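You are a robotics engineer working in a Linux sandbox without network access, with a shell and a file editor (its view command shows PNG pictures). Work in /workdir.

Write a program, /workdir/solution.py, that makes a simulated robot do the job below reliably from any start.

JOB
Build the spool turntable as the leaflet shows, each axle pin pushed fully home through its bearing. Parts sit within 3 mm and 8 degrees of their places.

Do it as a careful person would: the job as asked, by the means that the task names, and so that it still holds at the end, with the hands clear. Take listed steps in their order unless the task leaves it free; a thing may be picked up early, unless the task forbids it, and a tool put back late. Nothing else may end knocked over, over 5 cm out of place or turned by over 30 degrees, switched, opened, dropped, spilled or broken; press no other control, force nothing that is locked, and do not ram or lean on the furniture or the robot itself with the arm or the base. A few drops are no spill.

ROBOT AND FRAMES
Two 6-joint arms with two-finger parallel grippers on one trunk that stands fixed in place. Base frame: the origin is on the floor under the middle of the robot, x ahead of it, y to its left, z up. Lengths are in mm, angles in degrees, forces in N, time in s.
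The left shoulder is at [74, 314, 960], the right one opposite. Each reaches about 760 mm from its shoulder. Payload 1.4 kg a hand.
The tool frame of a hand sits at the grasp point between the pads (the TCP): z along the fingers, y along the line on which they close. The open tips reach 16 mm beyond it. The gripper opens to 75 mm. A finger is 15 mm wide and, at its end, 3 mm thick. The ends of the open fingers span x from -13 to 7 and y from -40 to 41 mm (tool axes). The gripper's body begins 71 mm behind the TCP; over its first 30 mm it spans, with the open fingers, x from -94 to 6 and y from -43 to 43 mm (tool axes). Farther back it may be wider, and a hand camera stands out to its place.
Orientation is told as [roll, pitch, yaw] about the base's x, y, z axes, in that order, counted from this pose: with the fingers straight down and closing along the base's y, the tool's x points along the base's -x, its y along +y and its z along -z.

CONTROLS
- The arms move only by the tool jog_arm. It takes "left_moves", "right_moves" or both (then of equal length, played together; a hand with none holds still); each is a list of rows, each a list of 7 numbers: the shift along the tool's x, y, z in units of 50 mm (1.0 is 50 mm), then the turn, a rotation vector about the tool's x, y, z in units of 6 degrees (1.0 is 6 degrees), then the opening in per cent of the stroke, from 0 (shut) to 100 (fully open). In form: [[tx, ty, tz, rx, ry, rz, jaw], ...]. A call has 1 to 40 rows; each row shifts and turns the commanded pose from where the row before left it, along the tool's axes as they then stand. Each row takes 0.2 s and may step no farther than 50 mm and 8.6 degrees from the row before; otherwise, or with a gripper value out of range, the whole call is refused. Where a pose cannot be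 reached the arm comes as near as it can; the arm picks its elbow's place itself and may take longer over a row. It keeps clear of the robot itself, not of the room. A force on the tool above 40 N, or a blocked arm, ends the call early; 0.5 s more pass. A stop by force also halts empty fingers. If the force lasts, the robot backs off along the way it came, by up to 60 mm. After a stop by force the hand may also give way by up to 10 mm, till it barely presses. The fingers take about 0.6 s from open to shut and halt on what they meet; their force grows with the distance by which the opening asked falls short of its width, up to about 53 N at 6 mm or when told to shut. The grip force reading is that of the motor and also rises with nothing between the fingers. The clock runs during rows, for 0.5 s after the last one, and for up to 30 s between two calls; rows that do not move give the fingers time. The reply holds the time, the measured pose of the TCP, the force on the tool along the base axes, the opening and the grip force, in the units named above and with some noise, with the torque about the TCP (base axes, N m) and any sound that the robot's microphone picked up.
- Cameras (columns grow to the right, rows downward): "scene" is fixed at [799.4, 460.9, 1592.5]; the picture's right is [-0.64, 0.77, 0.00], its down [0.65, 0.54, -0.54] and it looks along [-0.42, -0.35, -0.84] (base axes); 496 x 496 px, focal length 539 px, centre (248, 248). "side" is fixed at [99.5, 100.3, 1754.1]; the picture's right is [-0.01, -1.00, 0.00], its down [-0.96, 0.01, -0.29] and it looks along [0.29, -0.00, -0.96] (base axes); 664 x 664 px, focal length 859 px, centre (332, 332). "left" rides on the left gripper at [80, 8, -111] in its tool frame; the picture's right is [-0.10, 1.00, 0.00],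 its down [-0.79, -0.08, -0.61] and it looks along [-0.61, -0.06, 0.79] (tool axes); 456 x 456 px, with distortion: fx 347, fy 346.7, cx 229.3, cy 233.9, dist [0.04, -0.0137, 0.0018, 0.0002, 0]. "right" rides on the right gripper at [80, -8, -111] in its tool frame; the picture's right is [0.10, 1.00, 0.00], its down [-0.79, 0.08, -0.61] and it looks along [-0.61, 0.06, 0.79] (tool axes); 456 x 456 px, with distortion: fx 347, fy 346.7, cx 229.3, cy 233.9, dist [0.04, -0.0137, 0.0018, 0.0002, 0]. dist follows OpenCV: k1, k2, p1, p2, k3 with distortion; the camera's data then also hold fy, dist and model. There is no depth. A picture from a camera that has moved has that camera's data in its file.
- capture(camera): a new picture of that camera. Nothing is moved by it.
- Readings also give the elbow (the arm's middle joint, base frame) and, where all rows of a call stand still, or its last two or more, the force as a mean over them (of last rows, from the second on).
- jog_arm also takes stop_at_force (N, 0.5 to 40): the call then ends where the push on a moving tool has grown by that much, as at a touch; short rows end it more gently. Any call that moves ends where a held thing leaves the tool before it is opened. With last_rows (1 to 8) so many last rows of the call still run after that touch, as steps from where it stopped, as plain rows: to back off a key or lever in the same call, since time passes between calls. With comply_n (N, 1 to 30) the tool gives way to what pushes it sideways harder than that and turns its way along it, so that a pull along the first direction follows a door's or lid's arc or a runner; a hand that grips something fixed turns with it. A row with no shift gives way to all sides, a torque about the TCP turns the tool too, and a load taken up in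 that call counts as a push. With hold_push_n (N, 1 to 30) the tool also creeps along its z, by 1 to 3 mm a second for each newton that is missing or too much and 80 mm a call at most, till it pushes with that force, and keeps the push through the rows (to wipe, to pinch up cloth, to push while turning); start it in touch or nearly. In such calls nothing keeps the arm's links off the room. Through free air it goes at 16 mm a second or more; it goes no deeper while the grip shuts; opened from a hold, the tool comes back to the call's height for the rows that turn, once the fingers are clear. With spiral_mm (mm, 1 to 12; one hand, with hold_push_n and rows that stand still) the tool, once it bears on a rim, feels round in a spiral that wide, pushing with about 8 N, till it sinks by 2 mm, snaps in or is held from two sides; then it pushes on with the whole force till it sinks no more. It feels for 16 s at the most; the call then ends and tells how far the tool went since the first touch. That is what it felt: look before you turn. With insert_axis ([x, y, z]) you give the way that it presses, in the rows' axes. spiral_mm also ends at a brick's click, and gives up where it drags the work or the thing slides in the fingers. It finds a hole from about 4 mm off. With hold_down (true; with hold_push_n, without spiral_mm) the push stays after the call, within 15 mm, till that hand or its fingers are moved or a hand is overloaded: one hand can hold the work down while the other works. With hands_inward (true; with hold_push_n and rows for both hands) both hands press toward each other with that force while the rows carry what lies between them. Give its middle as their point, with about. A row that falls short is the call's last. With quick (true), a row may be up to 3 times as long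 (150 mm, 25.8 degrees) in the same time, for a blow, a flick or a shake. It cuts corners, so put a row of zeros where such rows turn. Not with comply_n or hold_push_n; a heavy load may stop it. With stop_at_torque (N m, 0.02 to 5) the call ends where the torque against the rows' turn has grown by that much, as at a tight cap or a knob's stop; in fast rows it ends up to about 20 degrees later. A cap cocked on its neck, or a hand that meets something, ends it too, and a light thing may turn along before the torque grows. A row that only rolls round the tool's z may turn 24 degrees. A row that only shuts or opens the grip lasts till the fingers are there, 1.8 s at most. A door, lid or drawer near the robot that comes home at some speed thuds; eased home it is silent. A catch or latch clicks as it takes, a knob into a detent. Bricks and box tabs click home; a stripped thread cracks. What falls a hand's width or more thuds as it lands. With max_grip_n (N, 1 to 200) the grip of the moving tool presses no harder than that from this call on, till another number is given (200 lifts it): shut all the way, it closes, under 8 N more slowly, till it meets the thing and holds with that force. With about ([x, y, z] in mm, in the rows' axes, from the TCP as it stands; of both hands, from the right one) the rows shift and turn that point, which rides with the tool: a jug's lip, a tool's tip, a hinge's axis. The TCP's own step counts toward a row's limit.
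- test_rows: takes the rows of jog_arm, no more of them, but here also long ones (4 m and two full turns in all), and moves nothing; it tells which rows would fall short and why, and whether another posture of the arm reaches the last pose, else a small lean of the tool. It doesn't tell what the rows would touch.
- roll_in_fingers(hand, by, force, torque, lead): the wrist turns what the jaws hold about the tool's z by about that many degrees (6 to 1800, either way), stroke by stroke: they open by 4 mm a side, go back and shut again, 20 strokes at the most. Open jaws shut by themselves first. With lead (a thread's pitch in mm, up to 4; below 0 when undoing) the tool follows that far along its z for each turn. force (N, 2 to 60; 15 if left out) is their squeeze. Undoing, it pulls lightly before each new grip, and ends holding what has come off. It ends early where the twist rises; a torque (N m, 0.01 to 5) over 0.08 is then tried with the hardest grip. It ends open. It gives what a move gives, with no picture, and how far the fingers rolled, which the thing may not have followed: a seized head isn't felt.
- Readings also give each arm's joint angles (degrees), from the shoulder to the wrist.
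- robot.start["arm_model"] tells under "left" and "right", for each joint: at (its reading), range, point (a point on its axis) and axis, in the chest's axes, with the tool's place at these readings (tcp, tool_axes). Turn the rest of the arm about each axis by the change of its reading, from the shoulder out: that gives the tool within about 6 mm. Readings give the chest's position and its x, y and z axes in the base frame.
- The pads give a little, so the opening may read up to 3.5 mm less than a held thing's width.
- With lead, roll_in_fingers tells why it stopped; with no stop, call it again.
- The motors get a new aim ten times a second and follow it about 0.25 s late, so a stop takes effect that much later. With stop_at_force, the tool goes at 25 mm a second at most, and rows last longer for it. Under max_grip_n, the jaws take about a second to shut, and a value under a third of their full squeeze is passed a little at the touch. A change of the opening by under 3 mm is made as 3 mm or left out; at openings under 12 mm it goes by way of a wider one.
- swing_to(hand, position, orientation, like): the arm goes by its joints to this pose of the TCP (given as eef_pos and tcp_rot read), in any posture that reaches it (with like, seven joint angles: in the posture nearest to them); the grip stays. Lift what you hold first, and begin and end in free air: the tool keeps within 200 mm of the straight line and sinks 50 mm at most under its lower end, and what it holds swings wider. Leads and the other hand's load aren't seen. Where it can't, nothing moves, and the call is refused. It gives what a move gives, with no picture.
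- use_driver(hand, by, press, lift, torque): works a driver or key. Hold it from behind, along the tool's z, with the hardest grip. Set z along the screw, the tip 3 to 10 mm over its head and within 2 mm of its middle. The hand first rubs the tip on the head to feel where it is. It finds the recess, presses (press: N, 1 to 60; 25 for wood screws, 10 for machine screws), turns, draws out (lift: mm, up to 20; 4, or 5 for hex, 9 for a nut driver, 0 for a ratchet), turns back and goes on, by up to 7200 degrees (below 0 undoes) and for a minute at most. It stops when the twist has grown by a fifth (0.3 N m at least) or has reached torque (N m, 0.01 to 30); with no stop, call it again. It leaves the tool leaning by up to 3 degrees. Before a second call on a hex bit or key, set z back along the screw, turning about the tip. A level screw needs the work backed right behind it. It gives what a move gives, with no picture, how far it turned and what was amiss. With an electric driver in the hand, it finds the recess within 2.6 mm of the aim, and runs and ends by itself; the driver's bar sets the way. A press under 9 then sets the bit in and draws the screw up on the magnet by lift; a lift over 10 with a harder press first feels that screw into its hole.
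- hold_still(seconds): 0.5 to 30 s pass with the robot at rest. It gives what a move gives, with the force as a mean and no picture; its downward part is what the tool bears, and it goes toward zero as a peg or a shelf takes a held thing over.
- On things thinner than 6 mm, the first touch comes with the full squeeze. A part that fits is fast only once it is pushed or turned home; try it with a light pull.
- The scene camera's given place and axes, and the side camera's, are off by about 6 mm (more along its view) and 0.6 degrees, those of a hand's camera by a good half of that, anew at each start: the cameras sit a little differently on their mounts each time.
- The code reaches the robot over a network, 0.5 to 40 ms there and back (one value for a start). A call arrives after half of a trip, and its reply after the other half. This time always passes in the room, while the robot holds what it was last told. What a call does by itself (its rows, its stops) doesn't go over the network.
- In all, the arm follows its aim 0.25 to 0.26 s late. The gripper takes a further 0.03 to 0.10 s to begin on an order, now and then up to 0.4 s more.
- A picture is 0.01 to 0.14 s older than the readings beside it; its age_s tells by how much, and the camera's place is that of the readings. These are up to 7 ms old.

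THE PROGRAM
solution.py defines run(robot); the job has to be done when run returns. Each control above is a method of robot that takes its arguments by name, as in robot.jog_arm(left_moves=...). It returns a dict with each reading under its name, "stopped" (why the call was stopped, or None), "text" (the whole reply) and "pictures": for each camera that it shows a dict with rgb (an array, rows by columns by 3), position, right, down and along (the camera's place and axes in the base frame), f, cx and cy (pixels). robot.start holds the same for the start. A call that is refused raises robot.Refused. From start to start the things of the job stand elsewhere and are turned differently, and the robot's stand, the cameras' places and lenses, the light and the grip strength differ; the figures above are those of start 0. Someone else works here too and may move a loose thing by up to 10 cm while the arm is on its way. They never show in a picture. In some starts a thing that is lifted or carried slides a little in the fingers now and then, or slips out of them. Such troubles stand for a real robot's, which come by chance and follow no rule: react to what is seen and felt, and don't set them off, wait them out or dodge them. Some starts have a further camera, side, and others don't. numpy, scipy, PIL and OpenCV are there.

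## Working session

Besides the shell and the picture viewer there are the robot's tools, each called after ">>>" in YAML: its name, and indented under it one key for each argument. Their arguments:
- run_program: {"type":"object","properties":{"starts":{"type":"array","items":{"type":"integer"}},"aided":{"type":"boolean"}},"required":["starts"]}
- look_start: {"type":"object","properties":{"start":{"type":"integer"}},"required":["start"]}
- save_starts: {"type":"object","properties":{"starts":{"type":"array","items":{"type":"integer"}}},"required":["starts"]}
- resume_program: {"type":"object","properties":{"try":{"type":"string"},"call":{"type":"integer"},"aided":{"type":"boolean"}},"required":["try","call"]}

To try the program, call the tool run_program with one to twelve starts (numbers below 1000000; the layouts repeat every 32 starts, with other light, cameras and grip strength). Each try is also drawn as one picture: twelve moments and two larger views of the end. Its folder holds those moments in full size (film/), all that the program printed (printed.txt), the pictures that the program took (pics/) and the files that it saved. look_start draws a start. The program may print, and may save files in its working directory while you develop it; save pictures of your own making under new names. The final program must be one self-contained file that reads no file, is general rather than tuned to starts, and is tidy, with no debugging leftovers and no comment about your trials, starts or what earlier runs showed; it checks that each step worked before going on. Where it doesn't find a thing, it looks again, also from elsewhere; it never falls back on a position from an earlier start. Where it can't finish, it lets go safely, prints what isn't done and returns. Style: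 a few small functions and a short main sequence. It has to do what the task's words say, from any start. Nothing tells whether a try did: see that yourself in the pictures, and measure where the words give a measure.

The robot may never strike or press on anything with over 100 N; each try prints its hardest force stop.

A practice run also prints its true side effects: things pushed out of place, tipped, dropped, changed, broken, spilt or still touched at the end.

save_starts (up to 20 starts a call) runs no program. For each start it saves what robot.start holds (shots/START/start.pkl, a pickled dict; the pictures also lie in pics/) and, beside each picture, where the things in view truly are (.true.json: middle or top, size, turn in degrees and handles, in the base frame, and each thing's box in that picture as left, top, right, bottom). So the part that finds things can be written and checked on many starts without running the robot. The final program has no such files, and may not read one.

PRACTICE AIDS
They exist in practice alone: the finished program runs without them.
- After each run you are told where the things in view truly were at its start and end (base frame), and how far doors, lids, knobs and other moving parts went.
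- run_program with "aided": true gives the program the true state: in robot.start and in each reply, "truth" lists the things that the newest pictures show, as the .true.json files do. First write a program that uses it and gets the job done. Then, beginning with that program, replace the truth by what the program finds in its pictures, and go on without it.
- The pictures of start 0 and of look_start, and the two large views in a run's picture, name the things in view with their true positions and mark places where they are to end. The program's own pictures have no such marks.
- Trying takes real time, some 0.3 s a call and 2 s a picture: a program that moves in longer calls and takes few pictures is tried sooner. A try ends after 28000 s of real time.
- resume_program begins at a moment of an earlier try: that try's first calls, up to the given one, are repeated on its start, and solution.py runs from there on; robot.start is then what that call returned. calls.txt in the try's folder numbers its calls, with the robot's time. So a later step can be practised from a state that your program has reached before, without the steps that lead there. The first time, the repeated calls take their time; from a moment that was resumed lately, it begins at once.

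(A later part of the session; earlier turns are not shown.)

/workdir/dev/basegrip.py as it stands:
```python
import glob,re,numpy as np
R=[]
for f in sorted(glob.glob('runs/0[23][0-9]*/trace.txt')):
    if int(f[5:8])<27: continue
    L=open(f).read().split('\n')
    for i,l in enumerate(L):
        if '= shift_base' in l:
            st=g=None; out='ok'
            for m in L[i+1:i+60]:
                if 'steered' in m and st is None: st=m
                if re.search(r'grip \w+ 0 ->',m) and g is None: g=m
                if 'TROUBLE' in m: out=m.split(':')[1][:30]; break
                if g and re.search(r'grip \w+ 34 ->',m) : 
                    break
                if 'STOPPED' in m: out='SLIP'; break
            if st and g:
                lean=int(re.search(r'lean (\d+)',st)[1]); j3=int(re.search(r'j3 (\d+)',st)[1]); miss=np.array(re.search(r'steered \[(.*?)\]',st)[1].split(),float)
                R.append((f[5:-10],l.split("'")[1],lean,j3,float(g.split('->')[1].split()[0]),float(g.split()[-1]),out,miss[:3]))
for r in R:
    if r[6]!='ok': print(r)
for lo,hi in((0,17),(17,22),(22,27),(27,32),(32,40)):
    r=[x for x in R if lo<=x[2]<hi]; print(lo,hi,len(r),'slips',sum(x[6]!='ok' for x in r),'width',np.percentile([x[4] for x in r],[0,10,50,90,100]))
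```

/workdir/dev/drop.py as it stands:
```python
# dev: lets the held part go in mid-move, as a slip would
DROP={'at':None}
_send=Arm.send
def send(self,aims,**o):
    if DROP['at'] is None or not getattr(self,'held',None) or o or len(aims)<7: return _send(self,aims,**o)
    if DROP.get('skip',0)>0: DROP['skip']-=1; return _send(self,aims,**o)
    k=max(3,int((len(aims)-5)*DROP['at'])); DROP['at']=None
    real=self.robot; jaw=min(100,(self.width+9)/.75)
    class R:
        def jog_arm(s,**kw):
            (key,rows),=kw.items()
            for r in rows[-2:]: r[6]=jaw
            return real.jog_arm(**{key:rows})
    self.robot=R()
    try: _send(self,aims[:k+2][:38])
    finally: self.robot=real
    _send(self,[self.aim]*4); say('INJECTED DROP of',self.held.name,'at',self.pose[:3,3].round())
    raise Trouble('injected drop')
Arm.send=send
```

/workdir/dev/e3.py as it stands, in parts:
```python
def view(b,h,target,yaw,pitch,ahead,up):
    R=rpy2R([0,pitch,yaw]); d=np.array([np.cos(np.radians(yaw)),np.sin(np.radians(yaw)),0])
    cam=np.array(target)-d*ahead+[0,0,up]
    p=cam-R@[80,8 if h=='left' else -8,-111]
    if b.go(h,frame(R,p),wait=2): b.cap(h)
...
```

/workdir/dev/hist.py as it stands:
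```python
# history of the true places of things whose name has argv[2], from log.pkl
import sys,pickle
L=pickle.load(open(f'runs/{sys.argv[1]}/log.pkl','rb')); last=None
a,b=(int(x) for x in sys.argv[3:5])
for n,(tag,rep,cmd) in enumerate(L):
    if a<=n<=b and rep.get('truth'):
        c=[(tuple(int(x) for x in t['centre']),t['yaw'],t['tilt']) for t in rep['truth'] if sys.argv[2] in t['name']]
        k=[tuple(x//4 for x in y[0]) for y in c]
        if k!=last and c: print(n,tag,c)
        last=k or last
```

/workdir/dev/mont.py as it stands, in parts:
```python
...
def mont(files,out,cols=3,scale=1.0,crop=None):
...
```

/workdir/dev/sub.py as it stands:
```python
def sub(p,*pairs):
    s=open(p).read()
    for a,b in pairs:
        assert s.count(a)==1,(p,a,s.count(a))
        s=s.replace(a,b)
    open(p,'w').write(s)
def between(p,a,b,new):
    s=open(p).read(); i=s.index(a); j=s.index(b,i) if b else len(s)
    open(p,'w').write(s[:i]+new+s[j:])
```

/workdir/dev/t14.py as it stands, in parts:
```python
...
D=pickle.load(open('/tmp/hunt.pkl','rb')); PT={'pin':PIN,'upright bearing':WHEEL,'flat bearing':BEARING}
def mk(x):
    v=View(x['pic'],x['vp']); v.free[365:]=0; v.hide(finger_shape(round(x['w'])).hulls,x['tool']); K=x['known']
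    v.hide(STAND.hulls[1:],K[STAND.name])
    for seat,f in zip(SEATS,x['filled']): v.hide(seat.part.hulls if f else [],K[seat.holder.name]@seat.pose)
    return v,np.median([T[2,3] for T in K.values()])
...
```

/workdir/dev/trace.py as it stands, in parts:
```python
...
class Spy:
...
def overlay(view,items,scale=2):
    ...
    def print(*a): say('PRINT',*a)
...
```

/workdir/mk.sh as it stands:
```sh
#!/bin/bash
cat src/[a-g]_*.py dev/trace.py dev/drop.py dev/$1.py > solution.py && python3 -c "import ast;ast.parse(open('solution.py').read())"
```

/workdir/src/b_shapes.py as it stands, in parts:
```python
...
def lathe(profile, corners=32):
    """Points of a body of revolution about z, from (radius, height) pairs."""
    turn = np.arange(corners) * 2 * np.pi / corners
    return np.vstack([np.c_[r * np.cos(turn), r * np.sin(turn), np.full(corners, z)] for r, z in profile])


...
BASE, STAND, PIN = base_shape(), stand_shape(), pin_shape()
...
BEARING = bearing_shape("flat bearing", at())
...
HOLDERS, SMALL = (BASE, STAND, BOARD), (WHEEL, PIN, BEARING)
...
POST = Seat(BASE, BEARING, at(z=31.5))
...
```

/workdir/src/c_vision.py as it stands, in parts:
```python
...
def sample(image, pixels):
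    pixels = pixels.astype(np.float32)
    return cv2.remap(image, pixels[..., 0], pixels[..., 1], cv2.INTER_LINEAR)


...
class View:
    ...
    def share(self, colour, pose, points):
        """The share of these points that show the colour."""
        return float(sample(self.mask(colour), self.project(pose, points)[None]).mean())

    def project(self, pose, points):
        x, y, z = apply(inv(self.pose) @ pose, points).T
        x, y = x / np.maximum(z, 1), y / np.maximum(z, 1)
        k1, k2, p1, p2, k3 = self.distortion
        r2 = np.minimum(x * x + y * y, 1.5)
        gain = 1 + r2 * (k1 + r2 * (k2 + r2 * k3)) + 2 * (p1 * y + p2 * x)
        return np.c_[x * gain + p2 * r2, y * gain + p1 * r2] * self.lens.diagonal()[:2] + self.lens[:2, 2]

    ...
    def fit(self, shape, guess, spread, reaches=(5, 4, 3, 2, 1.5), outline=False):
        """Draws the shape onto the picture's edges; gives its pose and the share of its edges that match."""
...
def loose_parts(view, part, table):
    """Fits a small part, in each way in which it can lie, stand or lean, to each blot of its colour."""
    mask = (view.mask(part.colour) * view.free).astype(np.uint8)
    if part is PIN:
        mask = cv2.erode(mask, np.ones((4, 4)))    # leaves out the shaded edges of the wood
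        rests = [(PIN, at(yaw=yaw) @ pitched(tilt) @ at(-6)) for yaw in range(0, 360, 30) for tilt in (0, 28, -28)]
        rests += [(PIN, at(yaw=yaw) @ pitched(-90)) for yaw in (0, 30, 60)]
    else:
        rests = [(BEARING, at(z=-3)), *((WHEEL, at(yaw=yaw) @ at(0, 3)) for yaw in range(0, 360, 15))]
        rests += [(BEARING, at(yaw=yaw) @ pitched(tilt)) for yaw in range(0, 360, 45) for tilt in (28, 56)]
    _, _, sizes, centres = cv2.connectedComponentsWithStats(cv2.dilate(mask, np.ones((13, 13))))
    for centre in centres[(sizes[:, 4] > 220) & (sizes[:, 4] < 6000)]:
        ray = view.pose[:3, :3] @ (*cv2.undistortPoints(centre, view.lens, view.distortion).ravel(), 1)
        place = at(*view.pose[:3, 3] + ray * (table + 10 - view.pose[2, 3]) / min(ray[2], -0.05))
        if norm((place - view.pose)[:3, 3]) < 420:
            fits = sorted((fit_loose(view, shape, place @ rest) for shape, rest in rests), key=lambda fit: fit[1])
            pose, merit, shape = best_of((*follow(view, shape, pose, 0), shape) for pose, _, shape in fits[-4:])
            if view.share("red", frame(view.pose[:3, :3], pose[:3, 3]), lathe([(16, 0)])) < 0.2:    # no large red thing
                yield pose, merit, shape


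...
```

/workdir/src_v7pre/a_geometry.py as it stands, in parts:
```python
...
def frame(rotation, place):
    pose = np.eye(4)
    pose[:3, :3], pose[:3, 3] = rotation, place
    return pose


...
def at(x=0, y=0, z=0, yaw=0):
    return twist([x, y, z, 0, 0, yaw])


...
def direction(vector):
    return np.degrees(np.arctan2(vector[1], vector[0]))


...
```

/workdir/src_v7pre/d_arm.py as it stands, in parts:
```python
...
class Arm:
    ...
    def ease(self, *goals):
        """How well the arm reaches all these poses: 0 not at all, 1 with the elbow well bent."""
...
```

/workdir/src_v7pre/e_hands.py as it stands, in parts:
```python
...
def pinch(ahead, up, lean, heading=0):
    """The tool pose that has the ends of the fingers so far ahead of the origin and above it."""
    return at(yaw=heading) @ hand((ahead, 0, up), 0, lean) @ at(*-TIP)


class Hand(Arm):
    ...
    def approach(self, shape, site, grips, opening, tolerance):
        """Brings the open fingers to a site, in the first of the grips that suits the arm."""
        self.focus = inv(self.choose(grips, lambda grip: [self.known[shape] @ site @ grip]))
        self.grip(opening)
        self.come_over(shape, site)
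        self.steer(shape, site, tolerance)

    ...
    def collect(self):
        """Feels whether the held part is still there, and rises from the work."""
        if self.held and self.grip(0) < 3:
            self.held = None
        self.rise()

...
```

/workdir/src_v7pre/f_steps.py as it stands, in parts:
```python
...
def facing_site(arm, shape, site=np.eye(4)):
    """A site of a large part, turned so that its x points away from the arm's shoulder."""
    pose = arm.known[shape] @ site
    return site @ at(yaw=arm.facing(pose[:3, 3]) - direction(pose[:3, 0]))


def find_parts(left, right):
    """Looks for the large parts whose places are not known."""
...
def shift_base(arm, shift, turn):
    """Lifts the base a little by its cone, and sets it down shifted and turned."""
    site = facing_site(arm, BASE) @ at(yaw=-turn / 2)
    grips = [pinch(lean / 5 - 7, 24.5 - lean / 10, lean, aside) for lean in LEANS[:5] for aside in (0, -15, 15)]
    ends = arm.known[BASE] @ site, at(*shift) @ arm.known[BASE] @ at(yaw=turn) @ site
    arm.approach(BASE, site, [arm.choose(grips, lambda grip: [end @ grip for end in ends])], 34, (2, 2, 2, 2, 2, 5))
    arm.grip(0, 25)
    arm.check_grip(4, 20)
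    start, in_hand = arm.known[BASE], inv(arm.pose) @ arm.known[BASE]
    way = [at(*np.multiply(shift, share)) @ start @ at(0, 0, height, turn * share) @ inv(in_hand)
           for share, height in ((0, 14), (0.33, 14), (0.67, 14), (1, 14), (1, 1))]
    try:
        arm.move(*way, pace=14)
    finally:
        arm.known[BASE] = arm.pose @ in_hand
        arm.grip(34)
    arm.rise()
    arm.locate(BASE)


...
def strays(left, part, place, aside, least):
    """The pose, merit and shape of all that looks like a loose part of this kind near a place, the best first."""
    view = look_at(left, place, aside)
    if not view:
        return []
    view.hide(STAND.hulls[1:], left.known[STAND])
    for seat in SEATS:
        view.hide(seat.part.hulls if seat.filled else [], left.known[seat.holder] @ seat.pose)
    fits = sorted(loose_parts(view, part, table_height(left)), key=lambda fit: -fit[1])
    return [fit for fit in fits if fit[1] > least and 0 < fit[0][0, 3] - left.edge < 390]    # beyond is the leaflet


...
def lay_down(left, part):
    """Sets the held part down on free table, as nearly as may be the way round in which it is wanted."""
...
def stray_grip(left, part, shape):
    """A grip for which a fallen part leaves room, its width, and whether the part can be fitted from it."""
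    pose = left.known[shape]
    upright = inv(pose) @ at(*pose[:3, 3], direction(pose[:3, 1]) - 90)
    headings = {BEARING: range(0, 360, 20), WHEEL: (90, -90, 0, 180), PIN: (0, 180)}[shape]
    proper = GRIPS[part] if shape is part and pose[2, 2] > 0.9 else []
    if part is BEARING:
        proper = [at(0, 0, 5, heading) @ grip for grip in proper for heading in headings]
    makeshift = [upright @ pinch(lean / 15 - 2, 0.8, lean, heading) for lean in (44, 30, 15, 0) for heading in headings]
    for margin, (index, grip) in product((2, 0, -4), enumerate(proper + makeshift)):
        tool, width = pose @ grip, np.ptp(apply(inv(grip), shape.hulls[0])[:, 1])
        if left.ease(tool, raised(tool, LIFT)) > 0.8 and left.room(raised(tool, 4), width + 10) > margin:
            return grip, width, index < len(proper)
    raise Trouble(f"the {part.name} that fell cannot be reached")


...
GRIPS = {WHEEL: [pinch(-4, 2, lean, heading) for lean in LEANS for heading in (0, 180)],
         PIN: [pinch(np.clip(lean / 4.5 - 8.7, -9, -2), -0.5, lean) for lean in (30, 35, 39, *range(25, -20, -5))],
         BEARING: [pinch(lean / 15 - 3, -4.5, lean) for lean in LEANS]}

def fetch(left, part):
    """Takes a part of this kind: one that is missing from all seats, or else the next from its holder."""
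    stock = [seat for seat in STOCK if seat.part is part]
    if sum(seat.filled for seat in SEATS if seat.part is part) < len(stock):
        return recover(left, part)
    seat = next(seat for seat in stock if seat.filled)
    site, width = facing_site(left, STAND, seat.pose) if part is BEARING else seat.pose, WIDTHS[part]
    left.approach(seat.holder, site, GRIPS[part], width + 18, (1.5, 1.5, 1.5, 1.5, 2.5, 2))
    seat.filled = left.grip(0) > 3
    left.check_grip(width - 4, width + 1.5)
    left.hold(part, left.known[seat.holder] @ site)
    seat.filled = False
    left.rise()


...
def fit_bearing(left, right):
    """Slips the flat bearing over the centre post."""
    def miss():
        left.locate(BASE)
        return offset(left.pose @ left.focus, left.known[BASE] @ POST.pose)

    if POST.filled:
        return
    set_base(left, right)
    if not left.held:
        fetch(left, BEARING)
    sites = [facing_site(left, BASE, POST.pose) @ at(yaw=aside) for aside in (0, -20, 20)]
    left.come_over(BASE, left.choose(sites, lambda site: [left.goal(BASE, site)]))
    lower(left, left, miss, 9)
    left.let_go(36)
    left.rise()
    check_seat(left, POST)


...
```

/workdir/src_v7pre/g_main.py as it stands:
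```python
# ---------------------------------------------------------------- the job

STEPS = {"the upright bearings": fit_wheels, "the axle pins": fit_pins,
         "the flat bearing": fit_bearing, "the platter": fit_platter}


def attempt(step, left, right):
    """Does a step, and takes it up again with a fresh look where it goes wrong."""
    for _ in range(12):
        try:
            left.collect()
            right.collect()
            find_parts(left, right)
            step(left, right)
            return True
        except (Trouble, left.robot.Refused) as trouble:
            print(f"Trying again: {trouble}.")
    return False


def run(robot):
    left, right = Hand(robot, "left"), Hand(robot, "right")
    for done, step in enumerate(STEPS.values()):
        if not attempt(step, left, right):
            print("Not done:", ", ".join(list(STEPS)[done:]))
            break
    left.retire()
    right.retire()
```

```bash
cd /workdir; cat > dev/t16.py <<'EOF'
exec(open('dev/t14.py').read().split("if __name__")[0])
R=pickle.load(open(sys.argv[1],'rb')); ims=[]
for i,(res,vis,_) in R.items():
    x=D[i]; v=None
    show=[(m,d,nm,pose) for m,d,nm,pose,tilt in res if d>25 and m>(.64 if nm=='pin' else .58) and pose[0,3]<x['known']['bearing stand'][0,3]+70]
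    if vis and not any(d<14 and m>.62 for m,d,*_ in res): show+=[(0,0,None,at(*x['stray'][0][0]))]
    for m,d,nm,pose in show:
        v=v or mk(x)[0]; c=v.project(pose,[(4,0,0)])[0].clip(50,400); S={s.name:s for s in SMALL}
        ims.append(overlay(v,[(S[nm],pose)] if nm else [],2,(c[0]-50,c[1]-50,c[0]+50,c[1]+50),text=f"{x['run'][-4:]}:{x['n']} "+(f"{m:.2f} {d:.0f}" if nm else 'MISSED')))
mont(ims,'/tmp/a.png',7); print(len(ims))
EOF
python3 dev/t16.py /tmp/R1.pkl
```

```text
25
```

View /tmp/a.png

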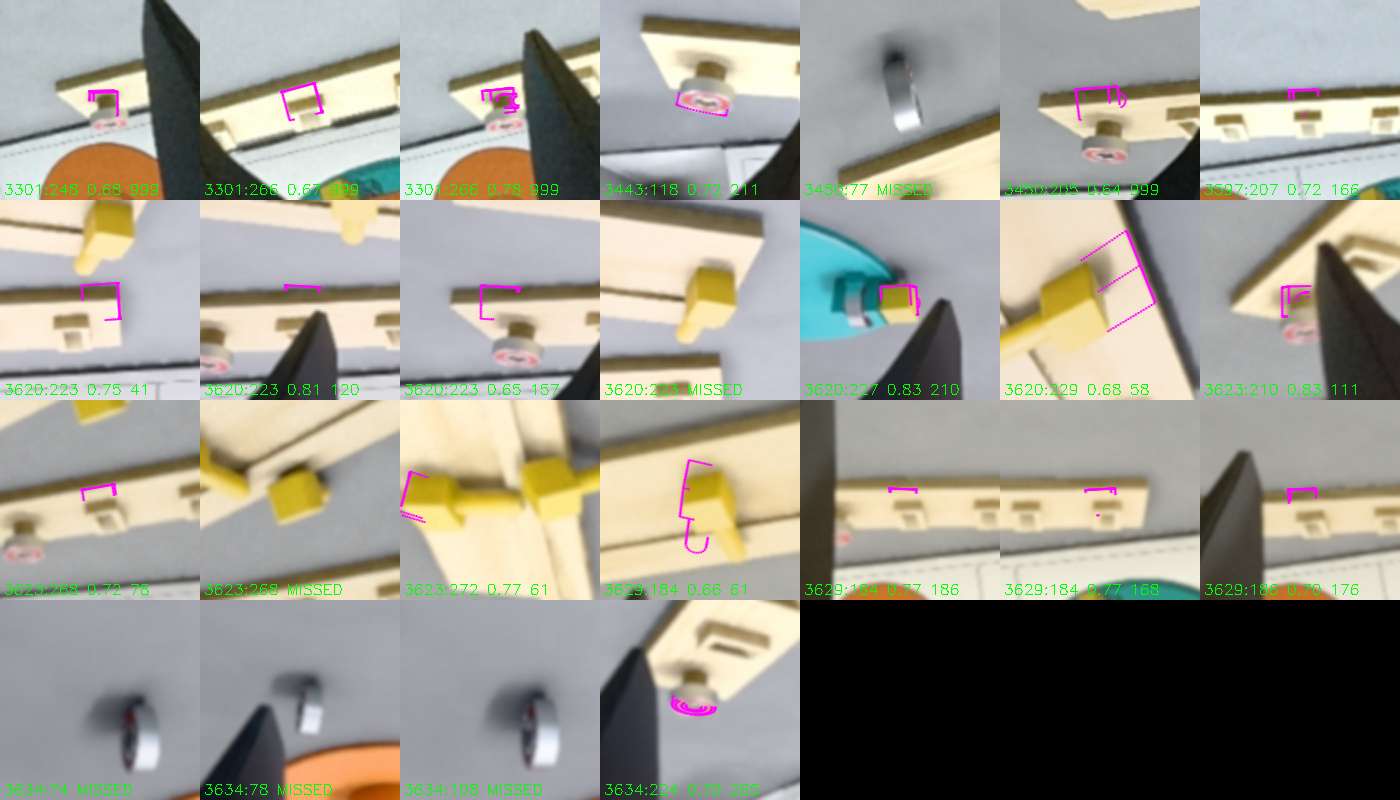

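```bash
cd /workdir; python3 - <<'EOF'
exec(open('dev/sub.py').read())
sub('src/c_vision.py',
('''            if view.share("red", frame(view.pose[:3, :3], pose[:3, 3]), lathe([(16, 0)])) < 0.2:    # no large red thing
''','''            in_view = sample(view.free, view.project(pose, shape.points)[None]).mean()
            red_around = view.share("red", frame(view.pose[:3, :3], pose[:3, 3]), lathe([(16, 0)]))
            if in_view > 0.65 and red_around < 0.2:
'''))
sub('src/f_steps.py',
('''    """Lifts the base a little by its cone, and sets''','''    """Lifts the base a little by its post, and sets'''),
('''pinch(lean / 5 - 7, 24.5 - lean / 10, lean, aside)''','''pinch(lean / 4 - 6.5, 31, lean, aside)'''),
('''0 < fit[0][0, 3] - left.edge < 390]    # beyond is the leaflet''','''-60 < fit[0][0, 3] - left.edge < 390]    # then the leaflet'''),
('''    proper = GRIPS[part] if shape is part''','''    proper = proper_grips(left, part) if shape is part'''),
('''def fetch(left, part):''','''def proper_grips(left, part):
    """The grips from which a part can be fitted. The flat bearing must keep its lean as far as the post."""
    post = left.known[BASE] @ facing_site(left, BASE, POST.pose)
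    return [grip for grip in GRIPS[part] if part is not BEARING or left.ease(post @ grip) > 0.85]


def fetch(left, part):'''),
('''left.approach(seat.holder, site, GRIPS[part], width''','''left.approach(seat.holder, site, proper_grips(left, part), width'''),
('''    sites = [facing_site(left, BASE, POST.pose) @ at(yaw=aside) for aside in (0, -20, 20)]
''','''    heading = direction(inv(left.focus)[:3, 1]) - 90
    sites = [facing_site(left, BASE, POST.pose) @ at(yaw=aside - heading) for aside in (0, -20, 20)]
'''))
between('src/g_main.py','def attempt','def run','''def attempt(step, left, right):
    """Does a step, and takes it up again with a fresh look where it goes wrong."""
    troubles = []
    while len(troubles) < 14:
        try:
            left.collect()
            right.collect()
            find_parts(left, right)
            if left.held and troubles and troubles.count(troubles[-1]) % 3 == 0:    # a new grip may help
                lay_down(left, left.held)
            step(left, right)
            return True
        except (Trouble, left.robot.Refused) as trouble:
            troubles.append(str(trouble))
            print(f"Trying again: {trouble}.")
    return False


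''')
EOF
awk 'length>120' src/*.py; python3 dev/t14.py /tmp/R2.pkl | head -12; python3 dev/t16.py /tmp/R2.pkl
```

```text
pin views 70 stray in view 40 secs 4.6
  > 0.5 found 39 false 60
  > 0.58 found 38 false 23
  > 0.62 found 38 false 20
  > 0.7 found 38 false 8
  > 0.8 found 35 false 3
bearing views 89 stray in view 61 secs 1.3
  > 0.5 found 57 false 0
  > 0.58 found 57 false 0
  > 0.62 found 57 false 0
  > 0.7 found 46 false 0
  > 0.8 found 37 false 0
11
```

```bash
cd /workdir; ./mk.sh m7; rm -f runs/02[0-5]_*/log.pkl
```

```text
(no output)
```

>>> run_program:
  starts: [3642,3634,3623,3629,3658,3668,3670,3653]
  aided: true

```text
start 3642: the program ran to its end; ended at 866 s after 399 calls; force stops 0; side effects: none; picture: runs/032_start3642/film.png
truly, at the start (base frame, mm): teal turntable base middle [533.0, 36.0, 748.0], turned -61.0 degrees; skate bearing middle [588.0, 336.0, 750.0], turned -136.0 degrees; yellow axle pin middle [453.0, 343.0, 745.0], turned -76.0 degrees; skate bearing middle [596.0, 290.0, 750.0], turned -137.0 degrees; yellow axle pin middle [464.0, 299.0, 745.0], turned -76.0 degrees; skate bearing middle [603.0, 245.0, 750.0], turned -138.0 degrees; yellow axle pin middle [476.0, 254.0, 745.0], turned -76.0 degrees; skate bearing middle [610.0, 202.0, 751.0], turned -81.0 degrees; orange spool platter middle [572.0, -215.0, 746.0], turned -58.0 degrees; knurled collar middle [500.0, 800.0, 736.0], turned -90.0 degrees; red scrap tray middle [610.0, 620.0, 741.0], turned -90.0 degrees; pin board middle [464.0, 299.0, 736.0], turned -76.0 degrees
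truly, at the end (base frame, mm): teal turntable base middle [503.0, 29.0, 748.0], turned 60.0 degrees; skate bearing middle [463.0, 52.0, 746.0], turned 60.0 degrees; yellow axle pin middle [549.0, 56.0, 746.0], turned 112.0 degrees; skate bearing middle [543.0, 52.0, 746.0], turned -60.0 degrees; yellow axle pin middle [458.0, 56.0, 746.0], turned -123.0 degrees; skate bearing middle [503.0, -16.0, 746.0], turned 180.0 degrees; yellow axle pin middle [503.0, -24.0, 746.0], turned 0.0 degrees; skate bearing middle [504.0, 29.0, 761.0], turned -99.0 degrees; orange spool platter middle [504.0, 30.0, 774.0], turned -31.0 degrees; pin board middle [464.0, 299.0, 736.0], turned -76.0 degrees; bearing stand middle [599.0, 269.0, 741.0], turned -81.0 degrees

start 3634: the program ran to its end; ended at 1201 s after 561 calls; force stops 0; side effects: none; picture: runs/032_start3634/film.png
truly, at the start (base frame, mm): teal turntable base middle [423.0, 21.0, 748.0], turned 99.0 degrees; skate bearing middle [482.0, 324.0, 750.0], turned -142.0 degrees; yellow axle pin middle [358.0, 286.0, 745.0], turned -92.0 degrees; skate bearing middle [484.0, 279.0, 750.0], turned -143.0 degrees; yellow axle pin middle [356.0, 240.0, 745.0], turned -92.0 degrees; skate bearing middle [487.0, 233.0, 750.0], turned -143.0 degrees; yellow axle pin middle [354.0, 194.0, 745.0], turned -92.0 degrees; skate bearing middle [489.0, 189.0, 751.0], turned -87.0 degrees; orange spool platter middle [462.0, -200.0, 746.0], turned -156.0 degrees; pin board middle [356.0, 240.0, 736.0], turned -92.0 degrees; bearing stand middle [486.0, 257.0, 741.0], turned -87.0 degrees
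truly, at the end (base frame, mm): teal turntable base middle [423.0, 24.0, 748.0], turned -73.0 degrees; skate bearing middle [390.0, 55.0, 746.0], turned 48.0 degrees; yellow axle pin middle [412.0, -28.0, 746.0], turned -11.0 degrees; skate bearing middle [413.0, -21.0, 746.0], turned 167.0 degrees; yellow axle pin middle [384.0, 60.0, 747.0], turned -133.0 degrees; skate bearing middle [467.0, 38.0, 746.0], turned -72.0 degrees; yellow axle pin middle [474.0, 40.0, 747.0], turned 108.0 degrees; skate bearing middle [423.0, 25.0, 761.0], turned -110.0 degrees; orange spool platter middle [423.0, 25.0, 774.0], turned -127.0 degrees; pin board middle [356.0, 240.0, 736.0], turned -92.0 degrees; bearing stand middle [483.0, 256.0, 741.0], turned -88.0 degrees; red scrap tray middle [510.0, 570.0, 741.0], turned -90.0 degrees

start 3623: the program ran to its end; ended at 933 s after 434 calls; force stops 0; side effects: none; picture: runs/032_start3623/film.png
truly, at the start (base frame, mm): teal turntable base middle [381.0, 85.0, 748.0], turned 161.0 degrees; skate bearing middle [486.0, 365.0, 750.0], turned -136.0 degrees; yellow axle pin middle [359.0, 293.0, 745.0], turned -60.0 degrees; skate bearing middle [494.0, 320.0, 750.0], turned -137.0 degrees; yellow axle pin middle [382.0, 253.0, 745.0], turned -60.0 degrees; skate bearing middle [501.0, 275.0, 750.0], turned -137.0 degrees; yellow axle pin middle [405.0, 213.0, 745.0], turned -60.0 degrees; skate bearing middle [509.0, 231.0, 751.0], turned -80.0 degrees; orange spool platter middle [473.0, -134.0, 746.0], turned 61.0 degrees; pin board middle [381.0, 253.0, 736.0], turned -60.0 degrees; bearing stand middle [497.0, 298.0, 741.0], turned -80.0 degrees
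truly, at the end (base frame, mm): teal turntable base middle [430.0, 37.0, 748.0], turned -63.0 degrees; skate bearing middle [392.0, 62.0, 746.0], turned -123.0 degrees; yellow axle pin middle [477.0, 61.0, 747.0], turned -63.0 degrees; skate bearing middle [471.0, 58.0, 746.0], turned 117.0 degrees; yellow axle pin middle [386.0, 66.0, 747.0], turned -122.0 degrees; skate bearing middle [428.0, -9.0, 746.0], turned -3.0 degrees; yellow axle pin middle [428.0, -16.0, 747.0], turned -3.0 degrees; skate bearing middle [430.0, 37.0, 761.0], turned -110.0 degrees; orange spool platter middle [430.0, 37.0, 774.0], turned 81.0 degrees; pin board middle [381.0, 253.0, 736.0], turned -60.0 degrees; bearing stand middle [497.0, 300.0, 741.0], turned -81.0 degrees; red scrap tray middle [510.0, 620.0, 741.0], turned -90.0 degrees

start 3629: the program ran to its end; ended at 876 s after 409 calls; force stops 0; side effects: none; picture: runs/032_start3629/film.png
truly, at the start (base frame, mm): teal turntable base middle [449.0, -52.0, 748.0], turned -29.0 degrees; skate bearing middle [574.0, 211.0, 750.0], turned -160.0 degrees; yellow axle pin middle [375.0, 243.0, 745.0], turned -93.0 degrees; skate bearing middle [563.0, 167.0, 750.0], turned -161.0 degrees; yellow axle pin middle [372.0, 197.0, 745.0], turned -93.0 degrees; skate bearing middle [552.0, 122.0, 750.0], turned -161.0 degrees; yellow axle pin middle [370.0, 151.0, 745.0], turned -93.0 degrees; skate bearing middle [541.0, 79.0, 751.0], turned -104.0 degrees; orange spool platter middle [495.0, -252.0, 746.0], turned 171.0 degrees; pin board middle [372.0, 197.0, 736.0], turned -93.0 degrees; bearing stand middle [557.0, 145.0, 741.0], turned -104.0 degrees; turntable leaflet middle [729.0, 185.0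, 863.0], turned -90.0 degrees; red scrap tray middle [510.0, 520.0, 741.0], turned -90.0 degrees
truly, at the end (base frame, mm): teal turntable base middle [405.0, 0.0, 748.0], turned 167.0 degrees; skate bearing middle [372.0, 31.0, 746.0], turned 46.0 degrees; yellow axle pin middle [393.0, -52.0, 747.0], turned -15.0 degrees; skate bearing middle [395.0, -45.0, 746.0], turned -13.0 degrees; yellow axle pin middle [367.0, 36.0, 747.0], turned -133.0 degrees; skate bearing middle [449.0, 13.0, 746.0], turned 107.0 degrees; yellow axle pin middle [456.0, 15.0, 746.0], turned 107.0 degrees; skate bearing middle [405.0, 0.0, 761.0], turned -118.0 degrees; orange spool platter middle [405.0, 0.0, 774.0], turned -155.0 degrees; pin board middle [372.0, 197.0, 736.0], turned -93.0 degrees; red scrap tray middle [510.0, 520.0, 741.0], turned -90.0 degrees; blue silicone sock middle [470.0, 650.0, 744.0], turned -90.0 degrees; knurled collar middle [400.0, 700.0, 736.0], turned -90.0 degrees; bearing stand middle [556.0, 146.0, 741.0], turned -105.0 degrees

start 3658: the program ran to its end; ended at 1031 s after 478 calls; force stops 0; side effects: none; picture: runs/032_start3658/film.png
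truly, at the start (base frame, mm): teal turntable base middle [575.0, -143.0, 748.0], turned -94.0 degrees; skate bearing middle [589.0, 179.0, 750.0], turned -167.0 degrees; yellow axle pin middle [435.0, 160.0, 745.0], turned -113.0 degrees; skate bearing middle [573.0, 136.0, 750.0], turned -168.0 degrees; yellow axle pin middle [417.0, 118.0, 745.0], turned -113.0 degrees; skate bearing middle [556.0, 93.0, 750.0], turned -168.0 degrees; yellow axle pin middle [399.0, 75.0, 745.0], turned -113.0 degrees; skate bearing middle [541.0, 52.0, 751.0], turned -111.0 degrees; orange spool platter middle [502.0, -337.0, 746.0], turned -105.0 degrees; knurled collar middle [450.0, 650.0, 736.0], turned -90.0 degrees; blue silicone sock middle [520.0, 600.0, 744.0], turned -90.0 degrees; pin board middle [417.0, 118.0, 736.0], turned -113.0 degrees; red scrap tray middle [560.0, 470.0, 741.0], turned -90.0 degrees; orange cooling duct middle [610.0, 610.0, 748.0], turned -90.0 degrees; bearing stand middle [565.0, 116.0, 741.0], turned -111.0 degrees
truly, at the end (base frame, mm): teal turntable base middle [445.0, -55.0, 748.0], turned 169.0 degrees; skate bearing middle [436.0, -100.0, 747.0], turned -4.0 degrees; yellow axle pin middle [435.0, -108.0, 746.0], turned -9.0 degrees; skate bearing middle [410.0, -25.0, 746.0], turned 49.0 degrees; yellow axle pin middle [405.0, -21.0, 746.0], turned -133.0 degrees; skate bearing middle [488.0, -40.0, 746.0], turned -71.0 degrees; yellow axle pin middle [494.0, -38.0, 746.0], turned 109.0 degrees; skate bearing middle [445.0, -55.0, 761.0], turned -120.0 degrees; orange spool platter middle [445.0, -55.0, 774.0], turned -68.0 degrees; pin board middle [417.0, 118.0, 736.0], turned -113.0 degrees; red scrap tray middle [560.0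, 470.0, 741.0], turned -90.0 degrees; knurled collar middle [450.0, 650.0, 736.0], turned -90.0 degrees; blue silicone sock middle [520.0, 600.0, 744.0], turned -90.0 degrees

start 3668: the program ran to its end; ended at 1484 s after 680 calls; force stops 0; side effects: none; picture: runs/032_start3668/film.png
truly, at the start (base frame, mm): teal turntable base middle [515.0, -32.0, 748.0], turned -64.0 degrees; skate bearing middle [557.0, 327.0, 750.0], turned -152.0 degrees; yellow axle pin middle [398.0, 332.0, 745.0], turned -57.0 degrees; skate bearing middle [552.0, 281.0, 750.0], turned -153.0 degrees; yellow axle pin middle [423.0, 293.0, 745.0], turned -57.0 degrees; skate bearing middle [547.0, 235.0, 750.0], turned -154.0 degrees; yellow axle pin middle [448.0, 255.0, 745.0], turned -57.0 degrees; skate bearing middle [542.0, 191.0, 751.0], turned -97.0 degrees; orange spool platter middle [521.0, -234.0, 746.0], turned 80.0 degrees; knurled collar middle [450.0, 800.0, 736.0], turned -90.0 degrees; red scrap tray middle [560.0, 620.0, 741.0], turned -90.0 degrees; pin board middle [422.0, 293.0, 736.0], turned -57.0 degrees; orange cooling duct middle [610.0, 760.0, 748.0], turned -90.0 degrees
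truly, at the end (base frame, mm): teal turntable base middle [454.0, 21.0, 748.0], turned 178.0 degrees; skate bearing middle [452.0, -25.0, 746.0], turned -2.0 degrees; yellow axle pin middle [452.0, -32.0, 746.0], turned 166.0 degrees; skate bearing middle [415.0, 46.0, 746.0], turned -122.0 degrees; yellow axle pin middle [409.0, 50.0, 746.0], turned -123.0 degrees; skate bearing middle [494.0, 43.0, 746.0], turned -63.0 degrees; yellow axle pin middle [501.0, 46.0, 746.0], turned 118.0 degrees; skate bearing middle [454.0, 21.0, 761.0], turned -120.0 degrees; orange spool platter middle [454.0, 21.0, 774.0], turned 111.0 degrees; pin board middle [498.0, 303.0, 736.0], turned -64.0 degrees; bearing stand middle [580.0, 256.0, 741.0], turned -102.0 degrees; red scrap tray middle [560.0, 620.0, 741.0], turned -90.0 degrees

start 3670: the program ran to its end; ended at 872 s after 400 calls; force stops 0; side effects: none; picture: runs/032_start3670/film.png
truly, at the start (base frame, mm): teal turntable base middle [493.0, -44.0, 748.0], turned -33.0 degrees; skate bearing middle [617.0, 287.0, 750.0], turned -141.0 degrees; yellow axle pin middle [474.0, 185.0, 745.0], turned -94.0 degrees; skate bearing middle [621.0, 241.0, 750.0], turned -141.0 degrees; yellow axle pin middle [471.0, 140.0, 745.0], turned -94.0 degrees; skate bearing middle [625.0, 195.0, 750.0], turned -142.0 degrees; yellow axle pin middle [468.0, 94.0, 745.0], turned -94.0 degrees; skate bearing middle [629.0, 151.0, 751.0], turned -85.0 degrees; orange spool platter middle [528.0, -281.0, 746.0], turned -23.0 degrees; knurled collar middle [450.0, 700.0, 736.0], turned -90.0 degrees; blue silicone sock middle [520.0, 650.0, 744.0], turned -90.0 degrees; red scrap tray middle [560.0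, 520.0, 741.0], turned -90.0 degrees; orange cooling duct middle [610.0, 660.0, 748.0], turned -90.0 degrees; pin board middle [470.0, 140.0, 736.0], turned -94.0 degrees
truly, at the end (base frame, mm): teal turntable base middle [453.0, -44.0, 748.0], turned 167.0 degrees; skate bearing middle [419.0, -13.0, 746.0], turned -133.0 degrees; yellow axle pin middle [441.0, -96.0, 746.0], turned -12.0 degrees; skate bearing middle [443.0, -88.0, 746.0], turned 167.0 degrees; yellow axle pin middle [414.0, -8.0, 746.0], turned -132.0 degrees; skate bearing middle [497.0, -30.0, 746.0], turned -73.0 degrees; yellow axle pin middle [504.0, -28.0, 746.0], turned 108.0 degrees; skate bearing middle [453.0, -44.0, 761.0], turned -107.0 degrees; orange spool platter middle [453.0, -44.0, 774.0], turned 8.0 degrees; pin board middle [470.0, 140.0, 736.0], turned -94.0 degrees; red scrap tray middle [560.0, 520.0, 741.0], turned -90.0 degrees; blue silicone sock middle [520.0, 650.0, 744.0], turned -90.0 degrees; bearing stand middle [623.0, 220.0, 741.0], turned -86.0 degrees

start 3653: the program ran to its end; ended at 947 s after 428 calls; force stops 0; side effects: none; picture: runs/032_start3653/film.png
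truly, at the start (base frame, mm): teal turntable base middle [492.0, -71.0, 748.0], turned 126.0 degrees; skate bearing middle [637.0, 228.0, 750.0], turned -147.0 degrees; yellow axle pin middle [458.0, 224.0, 745.0], turned -108.0 degrees; skate bearing middle [635.0, 183.0, 750.0], turned -148.0 degrees; yellow axle pin middle [444.0, 181.0, 745.0], turned -108.0 degrees; skate bearing middle [634.0, 137.0, 750.0], turned -148.0 degrees; yellow axle pin middle [429.0, 137.0, 745.0], turned -108.0 degrees; skate bearing middle [633.0, 93.0, 751.0], turned -92.0 degrees; orange spool platter middle [508.0, -286.0, 746.0], turned -157.0 degrees; pin board middle [443.0, 181.0, 736.0], turned -108.0 degrees; bearing stand middle [635.0, 161.0, 741.0], turned -92.0 degrees; turntable leaflet middle [779.0, 185.0, 863.0], turned -90.0 degrees
truly, at the end (base frame, mm): teal turntable base middle [455.0, -3.0, 748.0], turned 51.0 degrees; skate bearing middle [419.0, 26.0, 746.0], turned 51.0 degrees; yellow axle pin middle [447.0, -55.0, 747.0], turned -29.0 degrees; skate bearing middle [447.0, -49.0, 746.0], turned 171.0 degrees; yellow axle pin middle [414.0, 31.0, 747.0], turned -130.0 degrees; skate bearing middle [497.0, 14.0, 746.0], turned 111.0 degrees; yellow axle pin middle [504.0, 16.0, 746.0], turned 111.0 degrees; skate bearing middle [455.0, -3.0, 761.0], turned -11.0 degrees; orange spool platter middle [455.0, -2.0, 774.0], turned -123.0 degrees; pin board middle [443.0, 181.0, 736.0], turned -108.0 degrees; red scrap tray middle [560.0, 520.0, 741.0], turned -90.0 degrees
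```

```bash
cd /workdir; cp -r src src_v7; for s in 3642 3634 3623 3629 3658 3668 3670 3653; do echo "--- $s"; grep -E "PRINT" runs/032_start$s/trace.txt | grep -v "injected\|dropped into" | cut -c1-120; done; python3 dev/hist.py 032_start3668 "pin board" 0 680; python3 dev/hist.py 032_start3668 "stand" 0 680; grep INJ runs/032_start3668/trace.txt; sed -i 's/<27/<32/' dev/basegrip.py; python3 dev/basegrip.py 2>&1 | head
```

```text
--- 3642
--- 3634
[62] PRINT Trying again: the left hand missed its grip.
[79] PRINT Trying again: the flat bearing is not where it was.
[107] PRINT Trying again: the left hand did not get into line with the upright bearing.
[137] PRINT Trying again: the upright bearing lay the wrong way round.
--- 3623
--- 3629
[217] PRINT Trying again: the pin lay the wrong way round.
--- 3658
--- 3668
[279] PRINT Trying again: the left hand did not get into line with the pin.
[301] PRINT Trying again: the left hand did not get into line with the pin.
[367] PRINT Trying again: the left hand did not get into line with the pin board.
[385] PRINT Trying again: the left hand did not get into line with the pin board.
[407] PRINT Trying again: the left hand did not get into line with the pin board.
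[424] PRINT Trying again: the left hand missed its grip.
[464] PRINT Trying again: the pin did not go in.
--- 3670
--- 3653
0 start [((422, 293, 736), -57.0, 0)]
198 jog_arm [((422, 293, 735), -57.0, 0)]
280 jog_arm [((423, 293, 736), -57.0, 0)]
292 jog_arm [((431, 293, 735), -59.0, 0)]
294 jog_arm [((445, 292, 735), -53.0, 0)]
302 jog_arm [((444, 291, 736), -53.0, 0)]
314 jog_arm [((445, 292, 736), -53.0, 0)]
358 jog_arm [((452, 292, 736), -53.0, 0)]
360 jog_arm [((458, 291, 735), -52.0, 0)]
362 jog_arm [((464, 291, 735), -52.0, 0)]
368 jog_arm [((466, 290, 736), -52.0, 0)]
372 jog_arm [((466, 291, 735), -52.0, 0)]
374 jog_arm [((468, 294, 735), -55.0, 0)]
378 jog_arm [((470, 297, 735), -57.0, 0)]
379 jog_arm [((471, 297, 736), -58.0, 0)]
380 jog_arm [((471, 297, 735), -58.0, 0)]
383 jog_arm [((472, 299, 735), -59.0, 0)]
384 jog_arm [((472, 300, 735), -60.0, 0)]
386 jog_arm [((472, 300, 736), -60.0, 0)]
390 jog_arm [((476, 301, 736), -62.0, 0)]
392 jog_arm [((481, 302, 736), -64.0, 0)]
394 jog_arm [((481, 302, 735), -64.0, 0)]
398 jog_arm [((484, 302, 735), -63.0, 0)]
400 jog_arm [((494, 301, 735), -63.0, 0)]
405 jog_arm [((495, 301, 736), -63.0, 0)]
413 jog_arm [((496, 302, 736), -63.0, 0)]
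1 jog_arm [((549, 259, 741), -97.0, 0)]
92 jog_arm [((549, 261, 741), -97.0, 0)]
362 jog_arm [((555, 259, 741), -97.0, 0)]
363 jog_arm [((556, 259, 741), -97.0, 0)]
390 jog_arm [((560, 259, 741), -97.0, 0)]
395 jog_arm [((564, 258, 741), -98.0, 0)]
400 jog_arm [((577, 256, 741), -101.0, 0)]
415 jog_arm [((581, 256, 741), -102.0, 0)]
[34] INJECTED DROP of upright bearing at [542. 237. 818.]
[75] INJECTED DROP of upright bearing at [550. 282. 820.]
[185] INJECTED DROP of pin at [388. 323. 798.]
[608] INJECTED DROP of flat bearing at [566. 194. 815.]
0 17 20 slips 0 width [6.5 6.5 6.6 6.8 6.8]
17 22 2 slips 0 width [6.5 6.5 6.5 6.5 6.5]
22 27 2 slips 0 width [6.3  6.32 6.4  6.48 6.5 ]
27 32 2 slips 0 width [6.5 6.5 6.5 6.5 6.5]
Traceback (most recent call last):
  File "/workdir/dev/basegrip.py", line 22, in <module>
    r=[x for x in R if lo<=x[2]<hi]; print(lo,hi,len(r),'slips',sum(x[6]!='ok' for x in r),'width',np.percentile([x[4] for x in r],[0,10,50,90,100]))
                                                                                                   ~~~~~~~~~~~~~^^^^^^^^^^^^^^^^^^^^^^^^^^^^^^^^^^^^
```

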